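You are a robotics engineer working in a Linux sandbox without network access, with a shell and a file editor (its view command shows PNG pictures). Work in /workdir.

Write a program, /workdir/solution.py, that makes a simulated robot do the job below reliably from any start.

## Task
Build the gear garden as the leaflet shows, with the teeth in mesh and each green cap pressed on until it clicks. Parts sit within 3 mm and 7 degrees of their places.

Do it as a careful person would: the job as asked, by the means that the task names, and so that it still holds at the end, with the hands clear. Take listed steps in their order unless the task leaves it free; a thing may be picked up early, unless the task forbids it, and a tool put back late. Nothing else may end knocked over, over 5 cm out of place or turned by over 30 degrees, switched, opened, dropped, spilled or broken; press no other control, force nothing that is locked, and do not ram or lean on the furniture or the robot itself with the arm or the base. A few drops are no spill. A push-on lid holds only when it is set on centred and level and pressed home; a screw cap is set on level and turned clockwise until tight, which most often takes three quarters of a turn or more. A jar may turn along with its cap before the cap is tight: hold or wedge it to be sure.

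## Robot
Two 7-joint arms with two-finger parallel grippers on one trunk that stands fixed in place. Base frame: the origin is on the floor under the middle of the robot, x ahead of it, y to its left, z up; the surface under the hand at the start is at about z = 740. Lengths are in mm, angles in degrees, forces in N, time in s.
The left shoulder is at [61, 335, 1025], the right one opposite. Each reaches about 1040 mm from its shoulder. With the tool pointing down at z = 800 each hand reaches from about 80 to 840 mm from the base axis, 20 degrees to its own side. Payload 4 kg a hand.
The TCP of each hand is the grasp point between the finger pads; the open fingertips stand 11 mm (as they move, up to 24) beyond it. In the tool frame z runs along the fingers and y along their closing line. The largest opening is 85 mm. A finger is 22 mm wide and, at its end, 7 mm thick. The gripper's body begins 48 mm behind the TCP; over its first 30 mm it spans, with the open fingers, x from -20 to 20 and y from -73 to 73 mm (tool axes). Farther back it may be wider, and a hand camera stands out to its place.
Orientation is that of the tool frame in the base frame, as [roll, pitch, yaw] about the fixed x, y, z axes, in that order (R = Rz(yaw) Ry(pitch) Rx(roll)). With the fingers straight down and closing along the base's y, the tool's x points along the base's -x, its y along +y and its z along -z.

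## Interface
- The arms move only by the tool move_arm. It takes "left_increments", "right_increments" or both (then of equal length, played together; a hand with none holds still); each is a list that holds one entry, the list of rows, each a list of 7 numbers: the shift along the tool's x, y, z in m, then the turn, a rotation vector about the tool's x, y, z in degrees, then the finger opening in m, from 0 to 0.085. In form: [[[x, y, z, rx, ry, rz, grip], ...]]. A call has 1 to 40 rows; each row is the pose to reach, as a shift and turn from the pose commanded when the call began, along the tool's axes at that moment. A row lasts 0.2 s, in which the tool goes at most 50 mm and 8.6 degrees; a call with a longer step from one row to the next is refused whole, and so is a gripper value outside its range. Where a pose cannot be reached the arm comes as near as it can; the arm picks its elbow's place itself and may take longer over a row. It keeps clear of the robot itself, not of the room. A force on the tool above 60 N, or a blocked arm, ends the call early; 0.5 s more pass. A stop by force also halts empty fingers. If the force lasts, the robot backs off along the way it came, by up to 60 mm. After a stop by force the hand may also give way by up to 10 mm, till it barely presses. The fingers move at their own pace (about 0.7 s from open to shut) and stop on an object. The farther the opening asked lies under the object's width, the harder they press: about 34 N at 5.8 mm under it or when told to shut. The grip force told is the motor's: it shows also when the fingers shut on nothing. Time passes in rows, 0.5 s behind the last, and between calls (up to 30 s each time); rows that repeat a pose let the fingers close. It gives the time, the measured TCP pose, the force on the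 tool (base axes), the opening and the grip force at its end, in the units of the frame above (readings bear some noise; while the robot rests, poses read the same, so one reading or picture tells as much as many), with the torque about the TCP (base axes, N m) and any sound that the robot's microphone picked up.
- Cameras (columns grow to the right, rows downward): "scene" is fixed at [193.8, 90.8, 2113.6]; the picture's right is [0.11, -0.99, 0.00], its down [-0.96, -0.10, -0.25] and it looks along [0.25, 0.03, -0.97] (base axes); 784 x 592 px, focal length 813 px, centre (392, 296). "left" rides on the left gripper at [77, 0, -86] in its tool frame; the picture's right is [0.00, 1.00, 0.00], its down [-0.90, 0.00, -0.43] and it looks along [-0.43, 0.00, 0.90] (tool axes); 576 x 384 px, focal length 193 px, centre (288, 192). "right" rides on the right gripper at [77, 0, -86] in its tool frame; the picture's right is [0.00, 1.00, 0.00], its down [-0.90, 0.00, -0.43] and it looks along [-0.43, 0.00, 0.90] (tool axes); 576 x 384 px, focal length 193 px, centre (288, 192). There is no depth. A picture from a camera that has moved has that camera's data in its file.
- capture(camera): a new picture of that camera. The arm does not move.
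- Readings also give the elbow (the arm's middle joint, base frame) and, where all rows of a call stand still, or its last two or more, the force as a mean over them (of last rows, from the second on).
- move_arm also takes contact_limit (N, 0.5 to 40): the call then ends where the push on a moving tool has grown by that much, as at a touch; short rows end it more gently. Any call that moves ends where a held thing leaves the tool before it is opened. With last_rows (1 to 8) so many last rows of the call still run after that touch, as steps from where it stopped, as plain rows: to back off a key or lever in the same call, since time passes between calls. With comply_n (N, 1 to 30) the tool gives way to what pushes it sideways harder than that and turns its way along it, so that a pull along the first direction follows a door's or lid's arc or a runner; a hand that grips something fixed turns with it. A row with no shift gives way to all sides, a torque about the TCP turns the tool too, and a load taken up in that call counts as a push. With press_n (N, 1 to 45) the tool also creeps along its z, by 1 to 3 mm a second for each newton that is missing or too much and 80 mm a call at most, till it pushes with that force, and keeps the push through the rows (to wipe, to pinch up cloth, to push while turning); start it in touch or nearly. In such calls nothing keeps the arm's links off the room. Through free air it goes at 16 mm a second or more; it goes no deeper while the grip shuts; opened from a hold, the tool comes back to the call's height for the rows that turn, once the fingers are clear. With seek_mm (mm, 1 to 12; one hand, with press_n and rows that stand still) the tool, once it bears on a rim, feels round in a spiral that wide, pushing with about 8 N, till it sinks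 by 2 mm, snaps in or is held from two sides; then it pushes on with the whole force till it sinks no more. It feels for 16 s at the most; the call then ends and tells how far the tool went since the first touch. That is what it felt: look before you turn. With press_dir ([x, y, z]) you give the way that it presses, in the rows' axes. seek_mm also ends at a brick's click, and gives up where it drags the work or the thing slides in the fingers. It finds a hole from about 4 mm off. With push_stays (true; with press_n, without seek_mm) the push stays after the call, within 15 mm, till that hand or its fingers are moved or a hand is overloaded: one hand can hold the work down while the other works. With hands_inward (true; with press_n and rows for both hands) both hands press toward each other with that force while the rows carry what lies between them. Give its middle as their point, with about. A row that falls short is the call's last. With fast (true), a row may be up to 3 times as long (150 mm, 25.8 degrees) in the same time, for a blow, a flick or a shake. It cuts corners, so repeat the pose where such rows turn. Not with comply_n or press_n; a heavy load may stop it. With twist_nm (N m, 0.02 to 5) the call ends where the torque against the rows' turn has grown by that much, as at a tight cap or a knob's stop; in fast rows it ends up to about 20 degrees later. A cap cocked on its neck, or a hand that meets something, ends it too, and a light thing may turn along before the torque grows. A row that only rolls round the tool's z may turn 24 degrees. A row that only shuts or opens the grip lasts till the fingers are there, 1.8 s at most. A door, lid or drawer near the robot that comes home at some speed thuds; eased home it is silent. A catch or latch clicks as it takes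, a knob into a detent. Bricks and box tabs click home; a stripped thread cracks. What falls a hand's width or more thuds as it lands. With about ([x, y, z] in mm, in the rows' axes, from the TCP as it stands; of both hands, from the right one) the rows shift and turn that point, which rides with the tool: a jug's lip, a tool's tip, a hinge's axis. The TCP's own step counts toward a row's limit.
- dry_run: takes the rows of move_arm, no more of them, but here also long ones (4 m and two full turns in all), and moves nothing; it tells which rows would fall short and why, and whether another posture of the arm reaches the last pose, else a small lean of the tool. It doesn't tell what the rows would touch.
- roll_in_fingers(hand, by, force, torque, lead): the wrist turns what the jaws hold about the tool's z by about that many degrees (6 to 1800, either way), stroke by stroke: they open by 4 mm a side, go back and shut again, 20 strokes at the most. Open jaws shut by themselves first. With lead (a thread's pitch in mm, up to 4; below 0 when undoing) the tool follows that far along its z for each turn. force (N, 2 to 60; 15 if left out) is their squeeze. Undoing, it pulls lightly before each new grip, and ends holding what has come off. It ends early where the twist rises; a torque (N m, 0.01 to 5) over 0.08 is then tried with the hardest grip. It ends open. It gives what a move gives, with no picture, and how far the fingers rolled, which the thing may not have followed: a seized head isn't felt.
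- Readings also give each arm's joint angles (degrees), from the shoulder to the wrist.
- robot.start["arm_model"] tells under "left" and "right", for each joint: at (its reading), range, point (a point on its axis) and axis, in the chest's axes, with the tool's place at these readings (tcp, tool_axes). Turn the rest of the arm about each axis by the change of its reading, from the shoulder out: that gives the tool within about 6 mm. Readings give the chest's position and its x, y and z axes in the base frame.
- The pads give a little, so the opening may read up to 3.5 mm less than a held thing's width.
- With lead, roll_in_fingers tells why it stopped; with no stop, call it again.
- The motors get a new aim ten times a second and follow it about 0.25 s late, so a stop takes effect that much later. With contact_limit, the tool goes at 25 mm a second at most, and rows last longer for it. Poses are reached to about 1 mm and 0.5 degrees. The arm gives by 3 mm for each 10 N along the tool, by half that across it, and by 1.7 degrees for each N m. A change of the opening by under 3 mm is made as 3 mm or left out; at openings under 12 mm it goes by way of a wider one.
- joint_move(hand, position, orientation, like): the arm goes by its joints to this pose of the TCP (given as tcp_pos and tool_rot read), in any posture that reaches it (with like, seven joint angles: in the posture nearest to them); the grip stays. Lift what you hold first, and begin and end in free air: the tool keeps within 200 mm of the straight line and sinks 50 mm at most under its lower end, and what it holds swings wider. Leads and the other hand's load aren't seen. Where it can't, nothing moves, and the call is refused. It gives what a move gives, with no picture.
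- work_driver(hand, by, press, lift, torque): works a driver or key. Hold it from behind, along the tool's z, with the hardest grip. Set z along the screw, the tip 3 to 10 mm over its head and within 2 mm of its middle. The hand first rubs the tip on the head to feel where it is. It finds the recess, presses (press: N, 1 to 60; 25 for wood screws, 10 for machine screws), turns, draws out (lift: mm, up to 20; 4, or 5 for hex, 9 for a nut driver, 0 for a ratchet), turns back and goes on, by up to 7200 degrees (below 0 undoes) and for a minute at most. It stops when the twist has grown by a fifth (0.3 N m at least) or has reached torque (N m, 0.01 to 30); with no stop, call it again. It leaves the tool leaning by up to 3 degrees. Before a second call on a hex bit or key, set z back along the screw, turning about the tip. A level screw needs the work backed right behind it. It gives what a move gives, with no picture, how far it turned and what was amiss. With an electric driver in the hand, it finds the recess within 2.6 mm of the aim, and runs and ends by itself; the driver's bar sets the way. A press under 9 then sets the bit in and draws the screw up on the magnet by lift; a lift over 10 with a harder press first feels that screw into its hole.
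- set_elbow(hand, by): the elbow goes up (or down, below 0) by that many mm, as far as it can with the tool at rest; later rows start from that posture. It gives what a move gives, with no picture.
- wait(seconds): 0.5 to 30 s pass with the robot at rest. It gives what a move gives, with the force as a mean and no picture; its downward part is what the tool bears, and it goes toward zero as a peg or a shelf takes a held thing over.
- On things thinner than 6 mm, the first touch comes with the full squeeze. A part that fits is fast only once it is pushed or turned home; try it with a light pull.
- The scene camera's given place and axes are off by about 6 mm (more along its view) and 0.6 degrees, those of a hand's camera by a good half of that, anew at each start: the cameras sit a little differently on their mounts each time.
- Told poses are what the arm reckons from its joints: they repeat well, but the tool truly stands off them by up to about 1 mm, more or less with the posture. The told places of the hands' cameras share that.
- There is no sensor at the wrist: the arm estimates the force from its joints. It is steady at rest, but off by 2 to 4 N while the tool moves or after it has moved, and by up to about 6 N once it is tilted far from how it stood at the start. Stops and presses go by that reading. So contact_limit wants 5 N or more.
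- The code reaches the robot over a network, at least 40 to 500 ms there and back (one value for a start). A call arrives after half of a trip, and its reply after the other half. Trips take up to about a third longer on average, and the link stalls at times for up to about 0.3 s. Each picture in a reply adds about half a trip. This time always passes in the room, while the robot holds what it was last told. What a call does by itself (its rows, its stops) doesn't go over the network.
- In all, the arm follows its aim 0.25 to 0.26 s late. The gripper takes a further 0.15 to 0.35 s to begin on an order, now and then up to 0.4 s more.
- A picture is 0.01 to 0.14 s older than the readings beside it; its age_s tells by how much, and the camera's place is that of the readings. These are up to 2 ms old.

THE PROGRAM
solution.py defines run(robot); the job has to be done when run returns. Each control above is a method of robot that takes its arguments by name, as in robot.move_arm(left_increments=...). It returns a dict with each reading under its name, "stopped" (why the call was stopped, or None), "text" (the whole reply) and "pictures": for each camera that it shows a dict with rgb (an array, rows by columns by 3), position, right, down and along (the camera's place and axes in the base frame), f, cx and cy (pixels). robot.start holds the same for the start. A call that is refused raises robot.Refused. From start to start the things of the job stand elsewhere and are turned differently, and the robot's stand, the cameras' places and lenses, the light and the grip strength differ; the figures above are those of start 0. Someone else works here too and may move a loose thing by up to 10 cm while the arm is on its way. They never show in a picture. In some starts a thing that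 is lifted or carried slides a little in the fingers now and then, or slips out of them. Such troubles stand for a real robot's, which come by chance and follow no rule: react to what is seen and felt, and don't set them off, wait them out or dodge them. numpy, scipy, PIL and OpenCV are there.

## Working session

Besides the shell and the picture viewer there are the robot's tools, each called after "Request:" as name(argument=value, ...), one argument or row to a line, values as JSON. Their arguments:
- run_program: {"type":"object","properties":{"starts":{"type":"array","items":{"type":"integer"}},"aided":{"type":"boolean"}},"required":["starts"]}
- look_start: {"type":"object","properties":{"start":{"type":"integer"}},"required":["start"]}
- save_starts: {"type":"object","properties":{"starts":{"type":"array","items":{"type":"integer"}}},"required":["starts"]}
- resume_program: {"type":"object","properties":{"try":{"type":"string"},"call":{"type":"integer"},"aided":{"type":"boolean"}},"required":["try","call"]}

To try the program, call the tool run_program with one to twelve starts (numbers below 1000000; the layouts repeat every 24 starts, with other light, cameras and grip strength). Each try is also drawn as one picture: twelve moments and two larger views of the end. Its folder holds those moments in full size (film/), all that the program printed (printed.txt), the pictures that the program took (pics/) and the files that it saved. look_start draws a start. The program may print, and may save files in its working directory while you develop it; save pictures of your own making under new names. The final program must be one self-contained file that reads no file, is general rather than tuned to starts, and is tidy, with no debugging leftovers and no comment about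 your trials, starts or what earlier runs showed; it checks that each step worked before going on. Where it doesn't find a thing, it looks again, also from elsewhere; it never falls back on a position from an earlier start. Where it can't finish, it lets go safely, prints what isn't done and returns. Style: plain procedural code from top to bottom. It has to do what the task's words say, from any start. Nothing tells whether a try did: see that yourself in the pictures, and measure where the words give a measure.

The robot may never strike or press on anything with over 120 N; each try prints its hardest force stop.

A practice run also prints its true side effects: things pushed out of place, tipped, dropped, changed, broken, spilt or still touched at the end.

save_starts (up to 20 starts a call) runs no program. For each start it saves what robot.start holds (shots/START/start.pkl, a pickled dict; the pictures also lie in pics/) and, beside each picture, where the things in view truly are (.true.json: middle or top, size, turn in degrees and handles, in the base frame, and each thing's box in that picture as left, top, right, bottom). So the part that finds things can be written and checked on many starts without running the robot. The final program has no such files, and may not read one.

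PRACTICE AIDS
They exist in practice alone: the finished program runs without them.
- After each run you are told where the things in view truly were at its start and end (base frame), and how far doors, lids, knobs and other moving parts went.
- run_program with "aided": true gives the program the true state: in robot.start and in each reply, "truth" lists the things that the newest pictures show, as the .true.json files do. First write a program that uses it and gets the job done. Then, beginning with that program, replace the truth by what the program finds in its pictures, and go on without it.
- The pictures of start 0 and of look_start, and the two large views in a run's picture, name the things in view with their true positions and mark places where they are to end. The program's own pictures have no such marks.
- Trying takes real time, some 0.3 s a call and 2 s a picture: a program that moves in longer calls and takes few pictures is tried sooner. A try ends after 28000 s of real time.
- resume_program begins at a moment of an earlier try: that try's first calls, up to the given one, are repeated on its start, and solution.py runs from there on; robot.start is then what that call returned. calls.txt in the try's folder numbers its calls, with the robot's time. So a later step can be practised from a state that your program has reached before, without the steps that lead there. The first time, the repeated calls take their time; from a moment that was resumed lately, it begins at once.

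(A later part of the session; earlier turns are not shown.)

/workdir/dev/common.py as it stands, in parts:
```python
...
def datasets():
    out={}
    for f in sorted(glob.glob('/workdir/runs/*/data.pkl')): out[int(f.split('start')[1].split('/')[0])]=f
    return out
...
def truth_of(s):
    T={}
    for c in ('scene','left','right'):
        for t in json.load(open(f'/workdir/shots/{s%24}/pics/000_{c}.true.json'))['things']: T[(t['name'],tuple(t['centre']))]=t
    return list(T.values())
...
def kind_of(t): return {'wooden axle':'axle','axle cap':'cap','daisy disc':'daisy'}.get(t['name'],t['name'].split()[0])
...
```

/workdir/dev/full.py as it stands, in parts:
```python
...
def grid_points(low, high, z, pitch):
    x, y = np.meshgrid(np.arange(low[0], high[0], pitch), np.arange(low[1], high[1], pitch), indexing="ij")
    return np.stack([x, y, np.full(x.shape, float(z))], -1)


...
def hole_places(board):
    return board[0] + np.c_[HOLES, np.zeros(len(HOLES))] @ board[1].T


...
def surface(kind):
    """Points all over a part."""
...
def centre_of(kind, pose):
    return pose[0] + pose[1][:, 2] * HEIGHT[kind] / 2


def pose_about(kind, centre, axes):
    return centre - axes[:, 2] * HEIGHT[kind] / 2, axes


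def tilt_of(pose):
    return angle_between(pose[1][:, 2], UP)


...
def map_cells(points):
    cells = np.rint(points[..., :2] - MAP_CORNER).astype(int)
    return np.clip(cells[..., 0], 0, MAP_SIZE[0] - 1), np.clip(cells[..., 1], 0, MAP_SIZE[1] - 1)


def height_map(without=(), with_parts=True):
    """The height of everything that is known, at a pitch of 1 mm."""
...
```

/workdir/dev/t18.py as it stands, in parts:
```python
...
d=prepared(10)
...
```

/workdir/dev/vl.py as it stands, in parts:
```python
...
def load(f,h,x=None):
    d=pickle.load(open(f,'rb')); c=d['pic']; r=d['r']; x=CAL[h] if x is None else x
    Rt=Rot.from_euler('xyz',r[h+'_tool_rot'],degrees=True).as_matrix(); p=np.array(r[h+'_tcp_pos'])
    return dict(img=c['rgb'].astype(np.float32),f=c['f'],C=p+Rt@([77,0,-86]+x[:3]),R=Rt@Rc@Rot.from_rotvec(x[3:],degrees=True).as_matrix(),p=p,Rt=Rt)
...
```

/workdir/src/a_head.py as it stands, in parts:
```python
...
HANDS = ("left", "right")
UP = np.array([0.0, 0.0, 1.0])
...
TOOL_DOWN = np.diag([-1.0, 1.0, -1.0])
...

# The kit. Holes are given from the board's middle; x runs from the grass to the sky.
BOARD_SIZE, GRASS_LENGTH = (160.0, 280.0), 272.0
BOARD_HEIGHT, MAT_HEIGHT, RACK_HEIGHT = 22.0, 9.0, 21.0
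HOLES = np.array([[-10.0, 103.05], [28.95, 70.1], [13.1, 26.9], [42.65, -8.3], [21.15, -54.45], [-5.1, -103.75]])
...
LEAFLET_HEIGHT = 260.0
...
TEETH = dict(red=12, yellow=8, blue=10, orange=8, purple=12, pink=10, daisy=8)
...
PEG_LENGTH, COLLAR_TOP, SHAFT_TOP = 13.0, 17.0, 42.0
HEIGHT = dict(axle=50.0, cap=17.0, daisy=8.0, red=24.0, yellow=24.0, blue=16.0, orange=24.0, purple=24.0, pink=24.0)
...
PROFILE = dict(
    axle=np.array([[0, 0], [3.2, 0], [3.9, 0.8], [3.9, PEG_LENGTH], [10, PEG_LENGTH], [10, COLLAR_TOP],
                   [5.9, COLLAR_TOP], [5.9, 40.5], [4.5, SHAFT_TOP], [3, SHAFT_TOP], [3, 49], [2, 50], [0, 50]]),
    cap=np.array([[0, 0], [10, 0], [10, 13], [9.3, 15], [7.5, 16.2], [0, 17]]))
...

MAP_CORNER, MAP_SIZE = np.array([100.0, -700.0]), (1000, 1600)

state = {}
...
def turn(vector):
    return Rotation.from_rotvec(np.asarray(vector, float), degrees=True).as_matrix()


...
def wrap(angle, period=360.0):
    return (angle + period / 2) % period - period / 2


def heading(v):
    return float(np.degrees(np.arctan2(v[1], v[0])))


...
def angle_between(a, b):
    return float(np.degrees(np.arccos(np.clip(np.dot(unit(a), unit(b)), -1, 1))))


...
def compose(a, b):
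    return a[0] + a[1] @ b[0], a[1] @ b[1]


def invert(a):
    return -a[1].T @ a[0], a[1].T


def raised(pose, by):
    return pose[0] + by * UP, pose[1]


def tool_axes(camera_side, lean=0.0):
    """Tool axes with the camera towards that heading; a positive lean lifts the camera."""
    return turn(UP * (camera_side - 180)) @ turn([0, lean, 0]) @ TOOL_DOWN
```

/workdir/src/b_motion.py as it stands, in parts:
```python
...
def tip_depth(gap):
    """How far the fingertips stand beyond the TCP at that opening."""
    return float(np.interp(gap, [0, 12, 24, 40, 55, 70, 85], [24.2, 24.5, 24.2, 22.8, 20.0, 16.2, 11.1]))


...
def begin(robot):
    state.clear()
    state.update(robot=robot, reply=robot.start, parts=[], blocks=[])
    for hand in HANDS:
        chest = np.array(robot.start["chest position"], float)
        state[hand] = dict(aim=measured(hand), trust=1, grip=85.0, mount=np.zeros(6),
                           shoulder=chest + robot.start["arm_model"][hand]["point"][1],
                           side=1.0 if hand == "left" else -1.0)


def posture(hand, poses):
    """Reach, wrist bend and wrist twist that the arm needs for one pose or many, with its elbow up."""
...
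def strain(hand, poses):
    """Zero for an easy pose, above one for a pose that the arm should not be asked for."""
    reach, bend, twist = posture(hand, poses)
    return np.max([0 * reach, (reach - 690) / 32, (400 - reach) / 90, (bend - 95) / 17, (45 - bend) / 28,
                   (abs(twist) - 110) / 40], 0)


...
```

```bash
cd /workdir && python - <<'E'
p='src/a_head.py'; s=open(p).read()
s=s.replace('''
# The kit. Holes''','''# A finger as three blocks: half width, thickness, and from how far behind its tip to how far.
FINGER_BLOCKS = ((11, 8, 0, 10), (12, 13, 10, 24), (14, 18, 24, 37))
# Corners of the boxes round the gripper's body, its base, the camera and the wrist (tool axes).
HAND_BOXES = (((-20, -73, -78), (20, 73, -48)), ((-38, -38, -130), (38, 38, -78)), ((-50, -30, -130), (70, 30, -90)),
              ((68, -16, -124), (104, 16, -79)), ((-48, -45, -165), (70, 45, -130)), ((-48, -48, -300), (48, 48, -165)))

# The kit. Holes''')
s=s.replace('''
MAP_CORNER,''','''BUILDING_ORDER = ("axle",) * 6 + ("blue", "yellow", "red", "orange", "purple", "pink", "daisy") + ("cap",) * 6
SEAT_LEVEL = dict(axle=-PEG_LENGTH, daisy=20.0, cap=30.5, **dict.fromkeys(GEAR_ON_HOLE, 4.0))
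# How a part is held: its width there, the opening to ask for, and the stretch of its axis that the pads may cover.
# The gears with a tall hub are brittle and are held just within their width.
HOLD = dict(dict.fromkeys(GEAR_ON_HOLE, (24.0, 22.5, 13.5, 24.0)), blue=(56.0, 53.5, 2.5, 12.0),
            daisy=(43.0, 41.5, 0.0, 8.0), axle=(11.8, 0.0, 19.5, 41.0), cap=(20.0, 0.0, 3.0, 13.5))

TRAVEL_HEIGHT = 88.0
MAP_CORNER,''')
open(p,'w').write(s)
E
cat > src/h_plan.py <<'E'
# ---------------------------------------------------------------- choosing how to move a part

def box_points(low, high, pitch):
    ticks = [np.linspace(a, b, int(np.ceil((b - a) / pitch)) + 1) for a, b in zip(low, high)]
    points = np.stack(np.meshgrid(*ticks), -1).reshape(-1, 3)
    return points[np.any((points == low) | (points == high), 1)]


@cache
def hand_points(closed, opened):
    """Points on the fingers as they sweep between two openings and, wider apart, on the rest of the hand."""
    tip, half = tip_depth(closed), opened / 2
    finger = np.concatenate([box_points((-width, closed / 2, tip - back), (width, half + thickness, tip - front), 2.5)
                             for width, thickness, front, back in FINGER_BLOCKS])
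    links = [((-20, -min(half + thickness, 73), tip - back), (20, min(half + thickness, 73), tip - front))
             for thickness, front, back in ((28, 37, 46), (38, 46, 72))]
    body = np.concatenate([box_points(low, high, 8.0) for low, high in (*links, *HAND_BOXES)])
    return np.concatenate([finger, finger * [1, -1, 1]]), body


def widened(heights, by):
    shape = cv2.MORPH_ELLIPSE if by < 10 else cv2.MORPH_RECT
    return cv2.dilate(heights, cv2.getStructuringElement(shape, (2 * by + 1, 2 * by + 1)))


def room_round(part):
    """For the fingers and for the rest of the hand: levels to stay above, each with the cost of going under it."""
    heights = height_map(without=[part])
    return ([(widened(heights, by) + over, cost) for by, over, cost in ((1, 0.8, np.inf), (3, 0.8, 2), (5, 2.5, 0.6))],
            [(widened(heights, by) + over, cost) for by, over, cost in ((8, 3, np.inf), (10, 8, 1), (14, 14, 0.6))])


def crowding(pose, closed, opened, room):
    total = 0.0
    for points, levels in zip(hand_points(closed, opened), room):
        points = pose[0] + points @ pose[1].T
        points = points[points[:, 2] < state["table"] + LEAFLET_HEIGHT]
        cells = map_cells(points)
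        for heights, cost in levels[::-1]:
            if np.all(points[:, 2] > heights[cells]):
                break
            total += cost
        if total == np.inf:
            break
    return total


@cache
def grasps(kind):
    """Tool poses in the part's frame, each with its cost and the width between the pads; the cheapest first."""
    width, _, low, high = HOLD[kind]
    limit = dict(axle=100, cap=180, blue=10, daisy=30).get(kind, 30)
    axis = np.arange(low + 0.25, high, 0.5)[:, None] * UP
    found = []
    for pitch in range(-limit, limit + 1, 5):
        axes, corner = tool_axes(0, pitch), 11 * abs(np.sin(np.radians(pitch)))
        if abs(pitch) < 90 or kind == "axle":
            levels = np.arange(low + corner - (2 * corner / 11 if kind == "daisy" else 0), high + 1, 0.5)
        else:
            levels = np.arange(0.0, HEIGHT[kind] + 0.1 - (corner + 3) * (abs(pitch) > 95), 0.5)
        for aside in np.arange(-7.5, 7.6, 1.5) if kind in PROFILE else (0.0,):
            tips = levels[:, None] * UP + [aside, 0, 0]
            on_pad = (axis - tips[:, None]) @ axes
            grip = np.clip(np.minimum(11 - abs(on_pad[..., 0]), -on_pad[..., 2]) / 3, 0, 1).sum(1) / 2
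            if len(grip) and grip.max() > (5.5 if kind == "axle" else 3.4):
                tip = tips[grip > grip.max() - 0.01].mean(0)
                cost = abs(pitch) / (40 if kind in PROFILE else 15) + 12 / grip.max() + abs(aside) / 12
                found.append((cost, (tip - tip_depth(width) * axes[:, 2], axes), width))
    if kind == "cap":
        for side, depth, aside in np.stack(np.meshgrid((90, -90), (7, 5), (0, 3, -3, 6, -6)), -1).reshape(-1, 3):
            axes = turn([side, 0, 0]) @ TOOL_DOWN
            middle = UP * HEIGHT[kind] / 2 + axes @ [aside, 0, depth - tip_depth(HEIGHT[kind])]
            found.append((7 + abs(aside) / 6 - depth / 4, (middle, axes), HEIGHT[kind]))
    return sorted(found, key=lambda grasp: grasp[0])


def spins(angles):
    return Rotation.from_euler("z", np.reshape(angles, (-1, 1)), degrees=True).as_matrix()


@cache
def grasp_spins(kind):
    """The turns about its axis from which a part may be taken: across two teeth, beside the knob, or any."""
    if kind in ("blue", "daisy"):
        return spins(90 + (np.arange(TEETH[kind]) + 0.5) * 360 / TEETH[kind])
    return spins(np.add.outer([0, 180], np.arange(-20, 21, 10)) if kind == "red" else np.arange(0, 360, 10))


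def squared_up(kind, pose):
    """A turned part's pose with its y axis level; the spin about its own axis means nothing."""
    if kind not in PROFILE:
        return pose
    return pose[0], turn(UP * heading(pose[1][:, 2])) @ turn([0, tilt_of(pose), 0])


def pose_costs(hand, poses, lift):
    """How awkward it is for the arm to come down to each of these poses from that much higher."""
    effort = np.maximum(strain(hand, poses), strain(hand, raised(poses, lift)))
    lean = np.degrees(np.arccos(np.clip(-poses[1][:, 2, 2], -1, 1)))
    roll = np.degrees(np.arcsin(np.clip(abs(poses[1][:, 2, 1]), 0, 1)))
    costs = 2.5 * effort ** 2 + lean / 50 + roll / 5 + abs(posture(hand, poses)[2]) / 400
    for position, axes in state[hand]["shunned"]:
        costs += 4 * ((np.linalg.norm(poses[0] - position, axis=1) < 30) & (np.sum(poses[1] * axes, (1, 2)) > 2.8))
    return np.where((effort < 1) & (lean < 72) & (roll < 17), costs, np.inf)


def best_pose(hand, kind, targets, turns, grasp, width, room, limit=np.inf):
    """The cheapest tool pose that holds a part at one of the targets, turned about its axis in one of the ways.

    Gives its cost, the pose, the opening that clears the part, and which target and turn it is; or None."""
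    axes = np.concatenate([target[1] @ turns for target in targets])
    poses = compose((np.repeat([target[0] for target in targets], len(turns), 0), axes), grasp)
    bottom = min(min(target[0][2], centre_of(kind, target)[2] - 10) for target in targets)
    costs = pose_costs(hand, poses, state["table"] + TRAVEL_HEIGHT - bottom)
    best = None
    for i in np.argsort(costs):
        pose = poses[0][i], poses[1][i]
        for play, extra in ((5.0, 0.0), (3.0, 1.0)):
            if costs[i] + extra >= limit:
                break
            cost = costs[i] + extra + crowding(pose, width, width + 2 * play, room)
            if cost < limit and (play > 4 or abs(pose[1][2, 1]) < 0.12):
                best, limit = (cost, pose, width + 2 * play, i // len(turns), turns[i % len(turns)]), cost
    return best


def best_place(hand, kind, goal, grasp, width, room, limit=np.inf):
    """A goal has poses, which are given in the board's frame, and the turns that a part may have in them."""
    targets = [compose(state[hand]["board"], pose) for pose in goal["poses"]]
    return best_pose(hand, kind, targets, goal["turns"], grasp, width, room, limit)


def best_plan(kind, pose, goal, room, limit=np.inf):
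    """The best hand and grasp for taking a part from its pose to the goal, or None."""
    pose, best = squared_up(kind, pose), None
    tilts = [tilt_of(target) for target in goal["poses"]]
    for hand in HANDS:
        for cost, grasp, width in grasps(kind):
            cost += 0.4 * (hand != state["busy"])
            pitch = angle_between(grasp[1][:, 2], -UP)
            if cost >= limit:
                break
            if abs(pitch - tilt_of(pose)) > 72 or min(abs(pitch - tilt) for tilt in tilts) > goal["lean"]:
                continue
            pick = best_pose(hand, kind, [pose], grasp_spins(kind), grasp, width, room, limit - cost)
            if pick:
                held = compose(invert(pose), pick[1])
                place = best_place(hand, kind, goal, held, width, room, limit - cost - pick[0])
                if place:
                    limit = cost + pick[0] + place[0]
                    best = dict(cost=limit, hand=hand, goal=goal, width=width, pick=pick[1], opening=pick[2],
                                place=place[1])
    return best


def seated(kind):
    return [part for part in state["parts"] if part["kind"] == kind and part["hole"] is not None]


def meshing_yaw(kind):
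    """The turn on the board at which a gear's teeth fall between those of its neighbour; None for the first gear."""
    hole = GEAR_ON_HOLE.index(kind)
    for other in (part for name in GEAR_ON_HOLE for part in seated(name) if abs(part["hole"] - hole) == 1):
        line = heading(HOLES[hole] - HOLES[other["hole"]])
        phase = wrap(heading(state["board"][1].T @ other["pose"][1][:, 0]) - line, 360 / TEETH[other["kind"]])
        return line + 180 + (180 - phase * TEETH[other["kind"]]) / TEETH[kind]
    return None


def seat_pose(kind, hole, yaw=0.0):
    return np.array([*HOLES[hole], SEAT_LEVEL[kind]]), turn(UP * yaw)


def seat_goal(kind):
    """The places on the board that are still open to this kind of part."""
    holes = range(len(HOLES)) if kind in PROFILE else [GEAR_ON_HOLE.index("blue" if kind == "daisy" else kind)]
    holes = [hole for hole in holes if all(part["hole"] != hole for part in seated(kind))]
    yaw = meshing_yaw(kind) if kind in GEAR_ON_HOLE else None
    return dict(holes=holes, poses=[seat_pose(kind, hole, yaw or 0.0) for hole in holes], lean=72 if kind == "axle" else 36,
                turns=spins(np.arange(0, 360, 10 if yaw is None else 360 / TEETH[kind])))


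def free_spots(part):
    """Level places on the mat or the table with the most room round them."""
    heights = height_map(without=[part])
    table, middle = state["table"], state["board"][0]
    ground = height_map(with_parts=False)
    taken = (heights > ground + 1) | (ground > table + MAT_HEIGHT + 1)
    free = cv2.distanceTransform((~taken).astype(np.uint8), cv2.DIST_L2, 5)
    radius = np.linalg.norm(surface(part["kind"])[:, :2], axis=1).max() + 22
    even = widened(ground, int(radius)) + widened(-ground, int(radius)) < 1
    points = grid_points(middle[:2] - [215, 400], middle[:2] + [150, 400], 0, 5.0).reshape(-1, 3)
    points[:, 2] = ground[map_cells(points)]
    points = points[even[map_cells(points)] & (free[map_cells(points)] > radius)]
    merit = np.minimum(free[map_cells(points)], 95) - np.linalg.norm(points - part["pose"][0], axis=1) / 15
    spots = []
    for point in points[np.argsort(-merit)]:
        if len(spots) < 5 and all(np.linalg.norm(point - spot) > 70 for spot in spots):
            spots.append(point)
    return spots


def spot_goal(kind, spots, tilt, yaws=(0,)):
    """Ways to set a part down on the free spots, on its foot or on its side."""
    poses = []
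    for spot in spots:
        for yaw in yaws:
            axes = turn(UP * yaw) @ turn([0, tilt, 0])
            rest = -np.min((surface(kind) - UP * HEIGHT[kind] / 2) @ axes[2])
            poses.append(compose(invert(state["board"]), pose_about(kind, spot + UP * rest, axes)))
    return dict(holes=None, poses=poses, lean=72, turns=spins(np.arange(0, 360, 180 if tilt else 10)))


def plan_by_stages(part, room):
    """A plan that sets the part down on a free spot, so that it can be taken better from there."""
    kind, spots = part["kind"], free_spots(part)
    if not spots:
        return None
    standing = spot_goal(kind, spots, 0)
    plan = best_plan(kind, part["pose"], standing, room, 16 if kind == "cap" else np.inf)
    if kind not in PROFILE or (plan and (kind == "cap" or tilt_of(part["pose"]) < 30)):
        return plan
    onward, plans = seat_goal(kind) if kind == "axle" else standing, []
    for spot in spots:
        for yaw in range(0, 360, 30):
            lying = spot_goal(kind, [spot], dict(axle=100, cap=90)[kind], [yaw])
            then = best_plan(kind, compose(state["board"], lying["poses"][0]), onward, room, 14)
            first = then and best_plan(kind, part["pose"], lying, room)
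            if first:
                plans.append((first["cost"] + then["cost"], first))
        if plans:
            return min(plans, key=lambda entry: entry[0])[1]
    return plan or best_plan(kind, part["pose"], standing, room)


def plan_for(part):
    """How to bring a part to its seat or, failing a good way to do that, a stage nearer to it."""
    room = room_round(part)
    direct = best_plan(part["kind"], part["pose"], seat_goal(part["kind"]), room)
    if direct and direct["cost"] < 13:
        return direct
    return plan_by_stages(part, room) or direct
E
python - <<'E'
p='/workdir/src/b_motion.py'; s=open(p).read()
s=s.replace('state.update(robot=robot, reply=robot.start, parts=[], blocks=[])','state.update(robot=robot, reply=robot.start, parts=[], blocks=[], busy="left")')
s=s.replace('trust=1, grip=85.0, mount=np.zeros(6),','trust=1, grip=85.0, mount=np.zeros(6), shunned=[], load=None,')
open(p,'w').write(s)
E
cat > dev/t19.py <<'E'
from common import *
import sys
def world(s,d=[]):
    if not d: d.append(pickle.load(open(datasets()[10],'rb'))['start'])
    begin(types.SimpleNamespace(start=d[0])); T=truth_of(s)
    dy=[t for t in T if kind_of(t)=='daisy'][0]['centre'][1]+95
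    B=(np.array([595,165+dy,771.]),np.eye(3)); state.update(board=B,table=740.)
    for h in HANDS: state[h]['board']=B
    def r(x0,x1,y0,y1,z): return (np.array([[x0,y0+dy],[x1,y0+dy],[x1,y1+dy],[x0,y1+dy]],float),z)
    state['blocks']=[r(515,675,25,305,771),r(469,891,-195,525,749),r(505,589,-163,-33,770),r(831,1099,-49,377,1000),r(100,1099,-650,-315,800),r(100,1099,645,800,800)]
    for t in T:
        k=kind_of(t); c=np.array(t['centre'],float); R=turn(UP*t['yaw'])
        if k=='red': c[2]-=9
        if t['tilt']>5:
            if k in PROFILE: R=turn(UP*(t['yaw']+HEAD))@turn([0,t['tilt'],0])
            else: R=turn([0,-t['tilt'],0] if c[0]<500 else [-t['tilt'],0,0])@R
        state['parts'].append(dict(kind=k,pose=pose_about(k,c,R),hole=None))
HEAD=float(sys.argv[1]) if len(sys.argv)>1 else 0
def show(p):
    R=p['pick'][1]; Q=p['place'][1]
    f=lambda R:'%d%s'%(angle_between(R[:,2],-UP),'^' if R[2,0]>.05 else 'v' if R[2,0]<-.05 else '')
    return '%s%.1f:%s>%s%s'%(p['hand'][0],p['cost'],f(R),f(Q),'' if p['goal']['holes'] else '(spot)')
if __name__=='__main__':
  for s in (map(int,sys.argv[2:]) if len(sys.argv)>2 else range(24)):
    world(s); out=[]; t0=time.time()
    for kind in BUILDING_ORDER:
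        loose=sorted([p for p in state['parts'] if p['kind']==kind and p['hole'] is None],key=lambda p:-tilt_of(p['pose']))
        if not loose: continue
        part=loose[0]; txt=kind[:3]+('[t%d]'%tilt_of(part['pose']) if tilt_of(part['pose'])>5 else '')
        for stage in range(4):
            p=plan_for(part)
            if not p: txt+=' NONE'; state['parts'].remove(part) if False else state['parts'].__setitem__(slice(None),[q for q in state['parts'] if q is not part]); break
            txt+=' '+show(p); state['busy']=p['hand']
            part['pose']=compose(p['place'],compose(invert(p['pick']),part['pose']))
            if p['goal']['holes']:
                part['hole']=int(np.argmin(np.linalg.norm(hole_places(state['board'])[:,:2]-part['pose'][0][:2],axis=1))); txt+='@%d'%part['hole']; break
        if 't' in txt[3:5] or 'spot' in txt or 'NONE' in txt or p['cost']>5 or len(sys.argv)>2: out.append(txt)
    print(s,'%.0fs'%(time.time()-t0),' | '.join(out),flush=True)
E
cd dev && python t19.py 0 0 10
```

```text
0 35s axl[t100] r4.6:9v>9v(spot) r7.6:29v>70^@2 | axl[t99] NONE | axl[t99] r8.1:34v>65^@1 | axl r0.6:0>0@5 | axl r1.2:4^>4^@4 | axl l1.1:0>0@0 | blu[t17] l10.8:14>9v@2 | yel l1.9:0>0@1 | red l1.6:0>0@0 | ora l2.7:4v>4v@3 | pur l2.8:4v>4v@4 | pin l4.6:14v>14v@5 | dai r6.3:14^>14^@2 | cap l3.2:4^>4^@1 | cap r2.6:0>0@5 | cap r4.1:19^>19^@3
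10 33s axl[t65] NONE | axl l0.7:0>0@2 | axl l0.6:0>0@5 | axl r1.2:0>0@4 | axl l2.1:9^>9^@1 | axl l2.3:19^>19^@0 | blu l4.0:0>0@2 | yel l3.6:9v>9v@1 | red l1.6:0>0@0 | ora l2.2:0>0@3 | pur l2.4:4^>4^@4 | pin l1.5:0>0@5 | dai r4.4:9^>9^@2 | cap[t89] r7.3:9v>9v(spot) l9.1:24v>65^(spot) l1.3:0>0@2 | cap l3.6:9^>9^@5 | cap r3.1:4^>4^@4
```

```bash
cd /workdir/dev && python -m cProfile -s tottime t19.py 90 0 10 | head -32 | cut -c1-400
```

```text
0 42s axl[t100] r4.0:0>0(spot) l7.0:50^>50v@0 | axl[t99] NONE | axl[t99] r7.9:34v>65^@1 | axl r0.6:0>0@5 | axl r1.2:4^>4^@4 | axl l1.2:0>0@3 | blu[t17] l9.8:14>10v@2 | yel l1.6:0>0@1 | red l1.6:0>0@0 | ora l2.7:4v>4v@3 | pur l2.8:4v>4v@4 | pin l4.6:14v>14v@5 | dai r6.3:14^>14^@2 | cap l3.2:4^>4^@1 | cap r2.6:0>0@5 | cap r4.1:19^>19^@3
10 3s axl[t65] r4.3:19v>45^@1 | axl l1.1:0>0@5 | axl l0.6:0>0@3 | axl r1.2:0>0@4 | axl l2.1:9^>9^@0 | axl r2.4:9^>9^@2 | blu l4.5:0>0@2 | yel l3.6:9v>9v@1 | red l1.5:0>0@0 | ora l2.2:4v>4v@3 | pur l2.3:4^>4^@4 | pin l1.6:0>0@5 | dai r4.4:9^>9^@2 | cap[t89] l9.6:64^>24v@0 | cap l3.6:9^>9^@5 | cap r3.1:4^>4^@4
         25613796 function calls (25551706 primitive calls) in 46.177 seconds

   Ordered by: internal time

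   ncalls  tottime  percall  cumtime  percall filename:lineno(function)
   125840   13.388    0.000   21.444    0.000 full.py:935(crowding)
   141421    3.768    0.000    6.838    0.000 full.py:591(map_cells)
   126495    3.352    0.000   12.089    0.000 full.py:156(posture)
  1692841    2.669    0.000    2.669    0.000 {method 'reduce' of 'numpy.ufunc' objects}
   784746    2.512    0.000    3.040    0.000 _methods.py:98(_clip)
   833358    2.354    0.000    4.263    0.000 _linalg.py:2623(norm)
   705997    2.066    0.000    5.826    0.000 full.py:71(unit)
      202    1.438    0.007    1.438    0.007 {dilate}
    42165    1.292    0.000   38.854    0.001 full.py:1009(best_pose)
    84330    1.061    0.000    9.824    0.000 full.py:170(strain)
    42165    0.932    0.000   15.183    0.000 full.py:998(pose_costs)
   505980    0.729    0.000    2.332    0.000 full.py:166(<genexpr>)
   784746    0.726    0.000    4.686    0.000 fromnumeric.py:2241(clip)
   163247    0.705    0.000    3.984    0.000 full.py:96(angle_between)
   463897    0.548    0.000    1.593    0.000 fromnumeric.py:69(_wrapreduction)
   252990    0.515    0.000    0.814    0.000 numeric.py:1420(normalize_axis_tuple)
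   869245    0.473    0.000    4.328    0.000 fromnumeric.py:51(_wrapfunc)
   565719    0.415    0.000    0.415    0.000 getlimits.py:698(__init__)
   391317    0.395    0.000    0.944    0.000 fromnumeric.py:89(_wrapreduction_any_all)
   142750    0.368    0.000    0.368    0.000 {method 'astype' of 'numpy.ndarray' objects}
   126495    0.366    0.000    1.338    0.000 numeric.py:1482(moveaxis)
   379485    0.363    0.000    1.554    0.000 fromnumeric.py:2338(sum)
      157    0.323    0.002   43.472    0.277 full.py:1035(best_plan)
    46099    0.279    0.000    0.279    0.000 full.py:108(compose)
  1506672    0.262    0.000    0.262    0.000 {built-in method builtins.isinstance}
```

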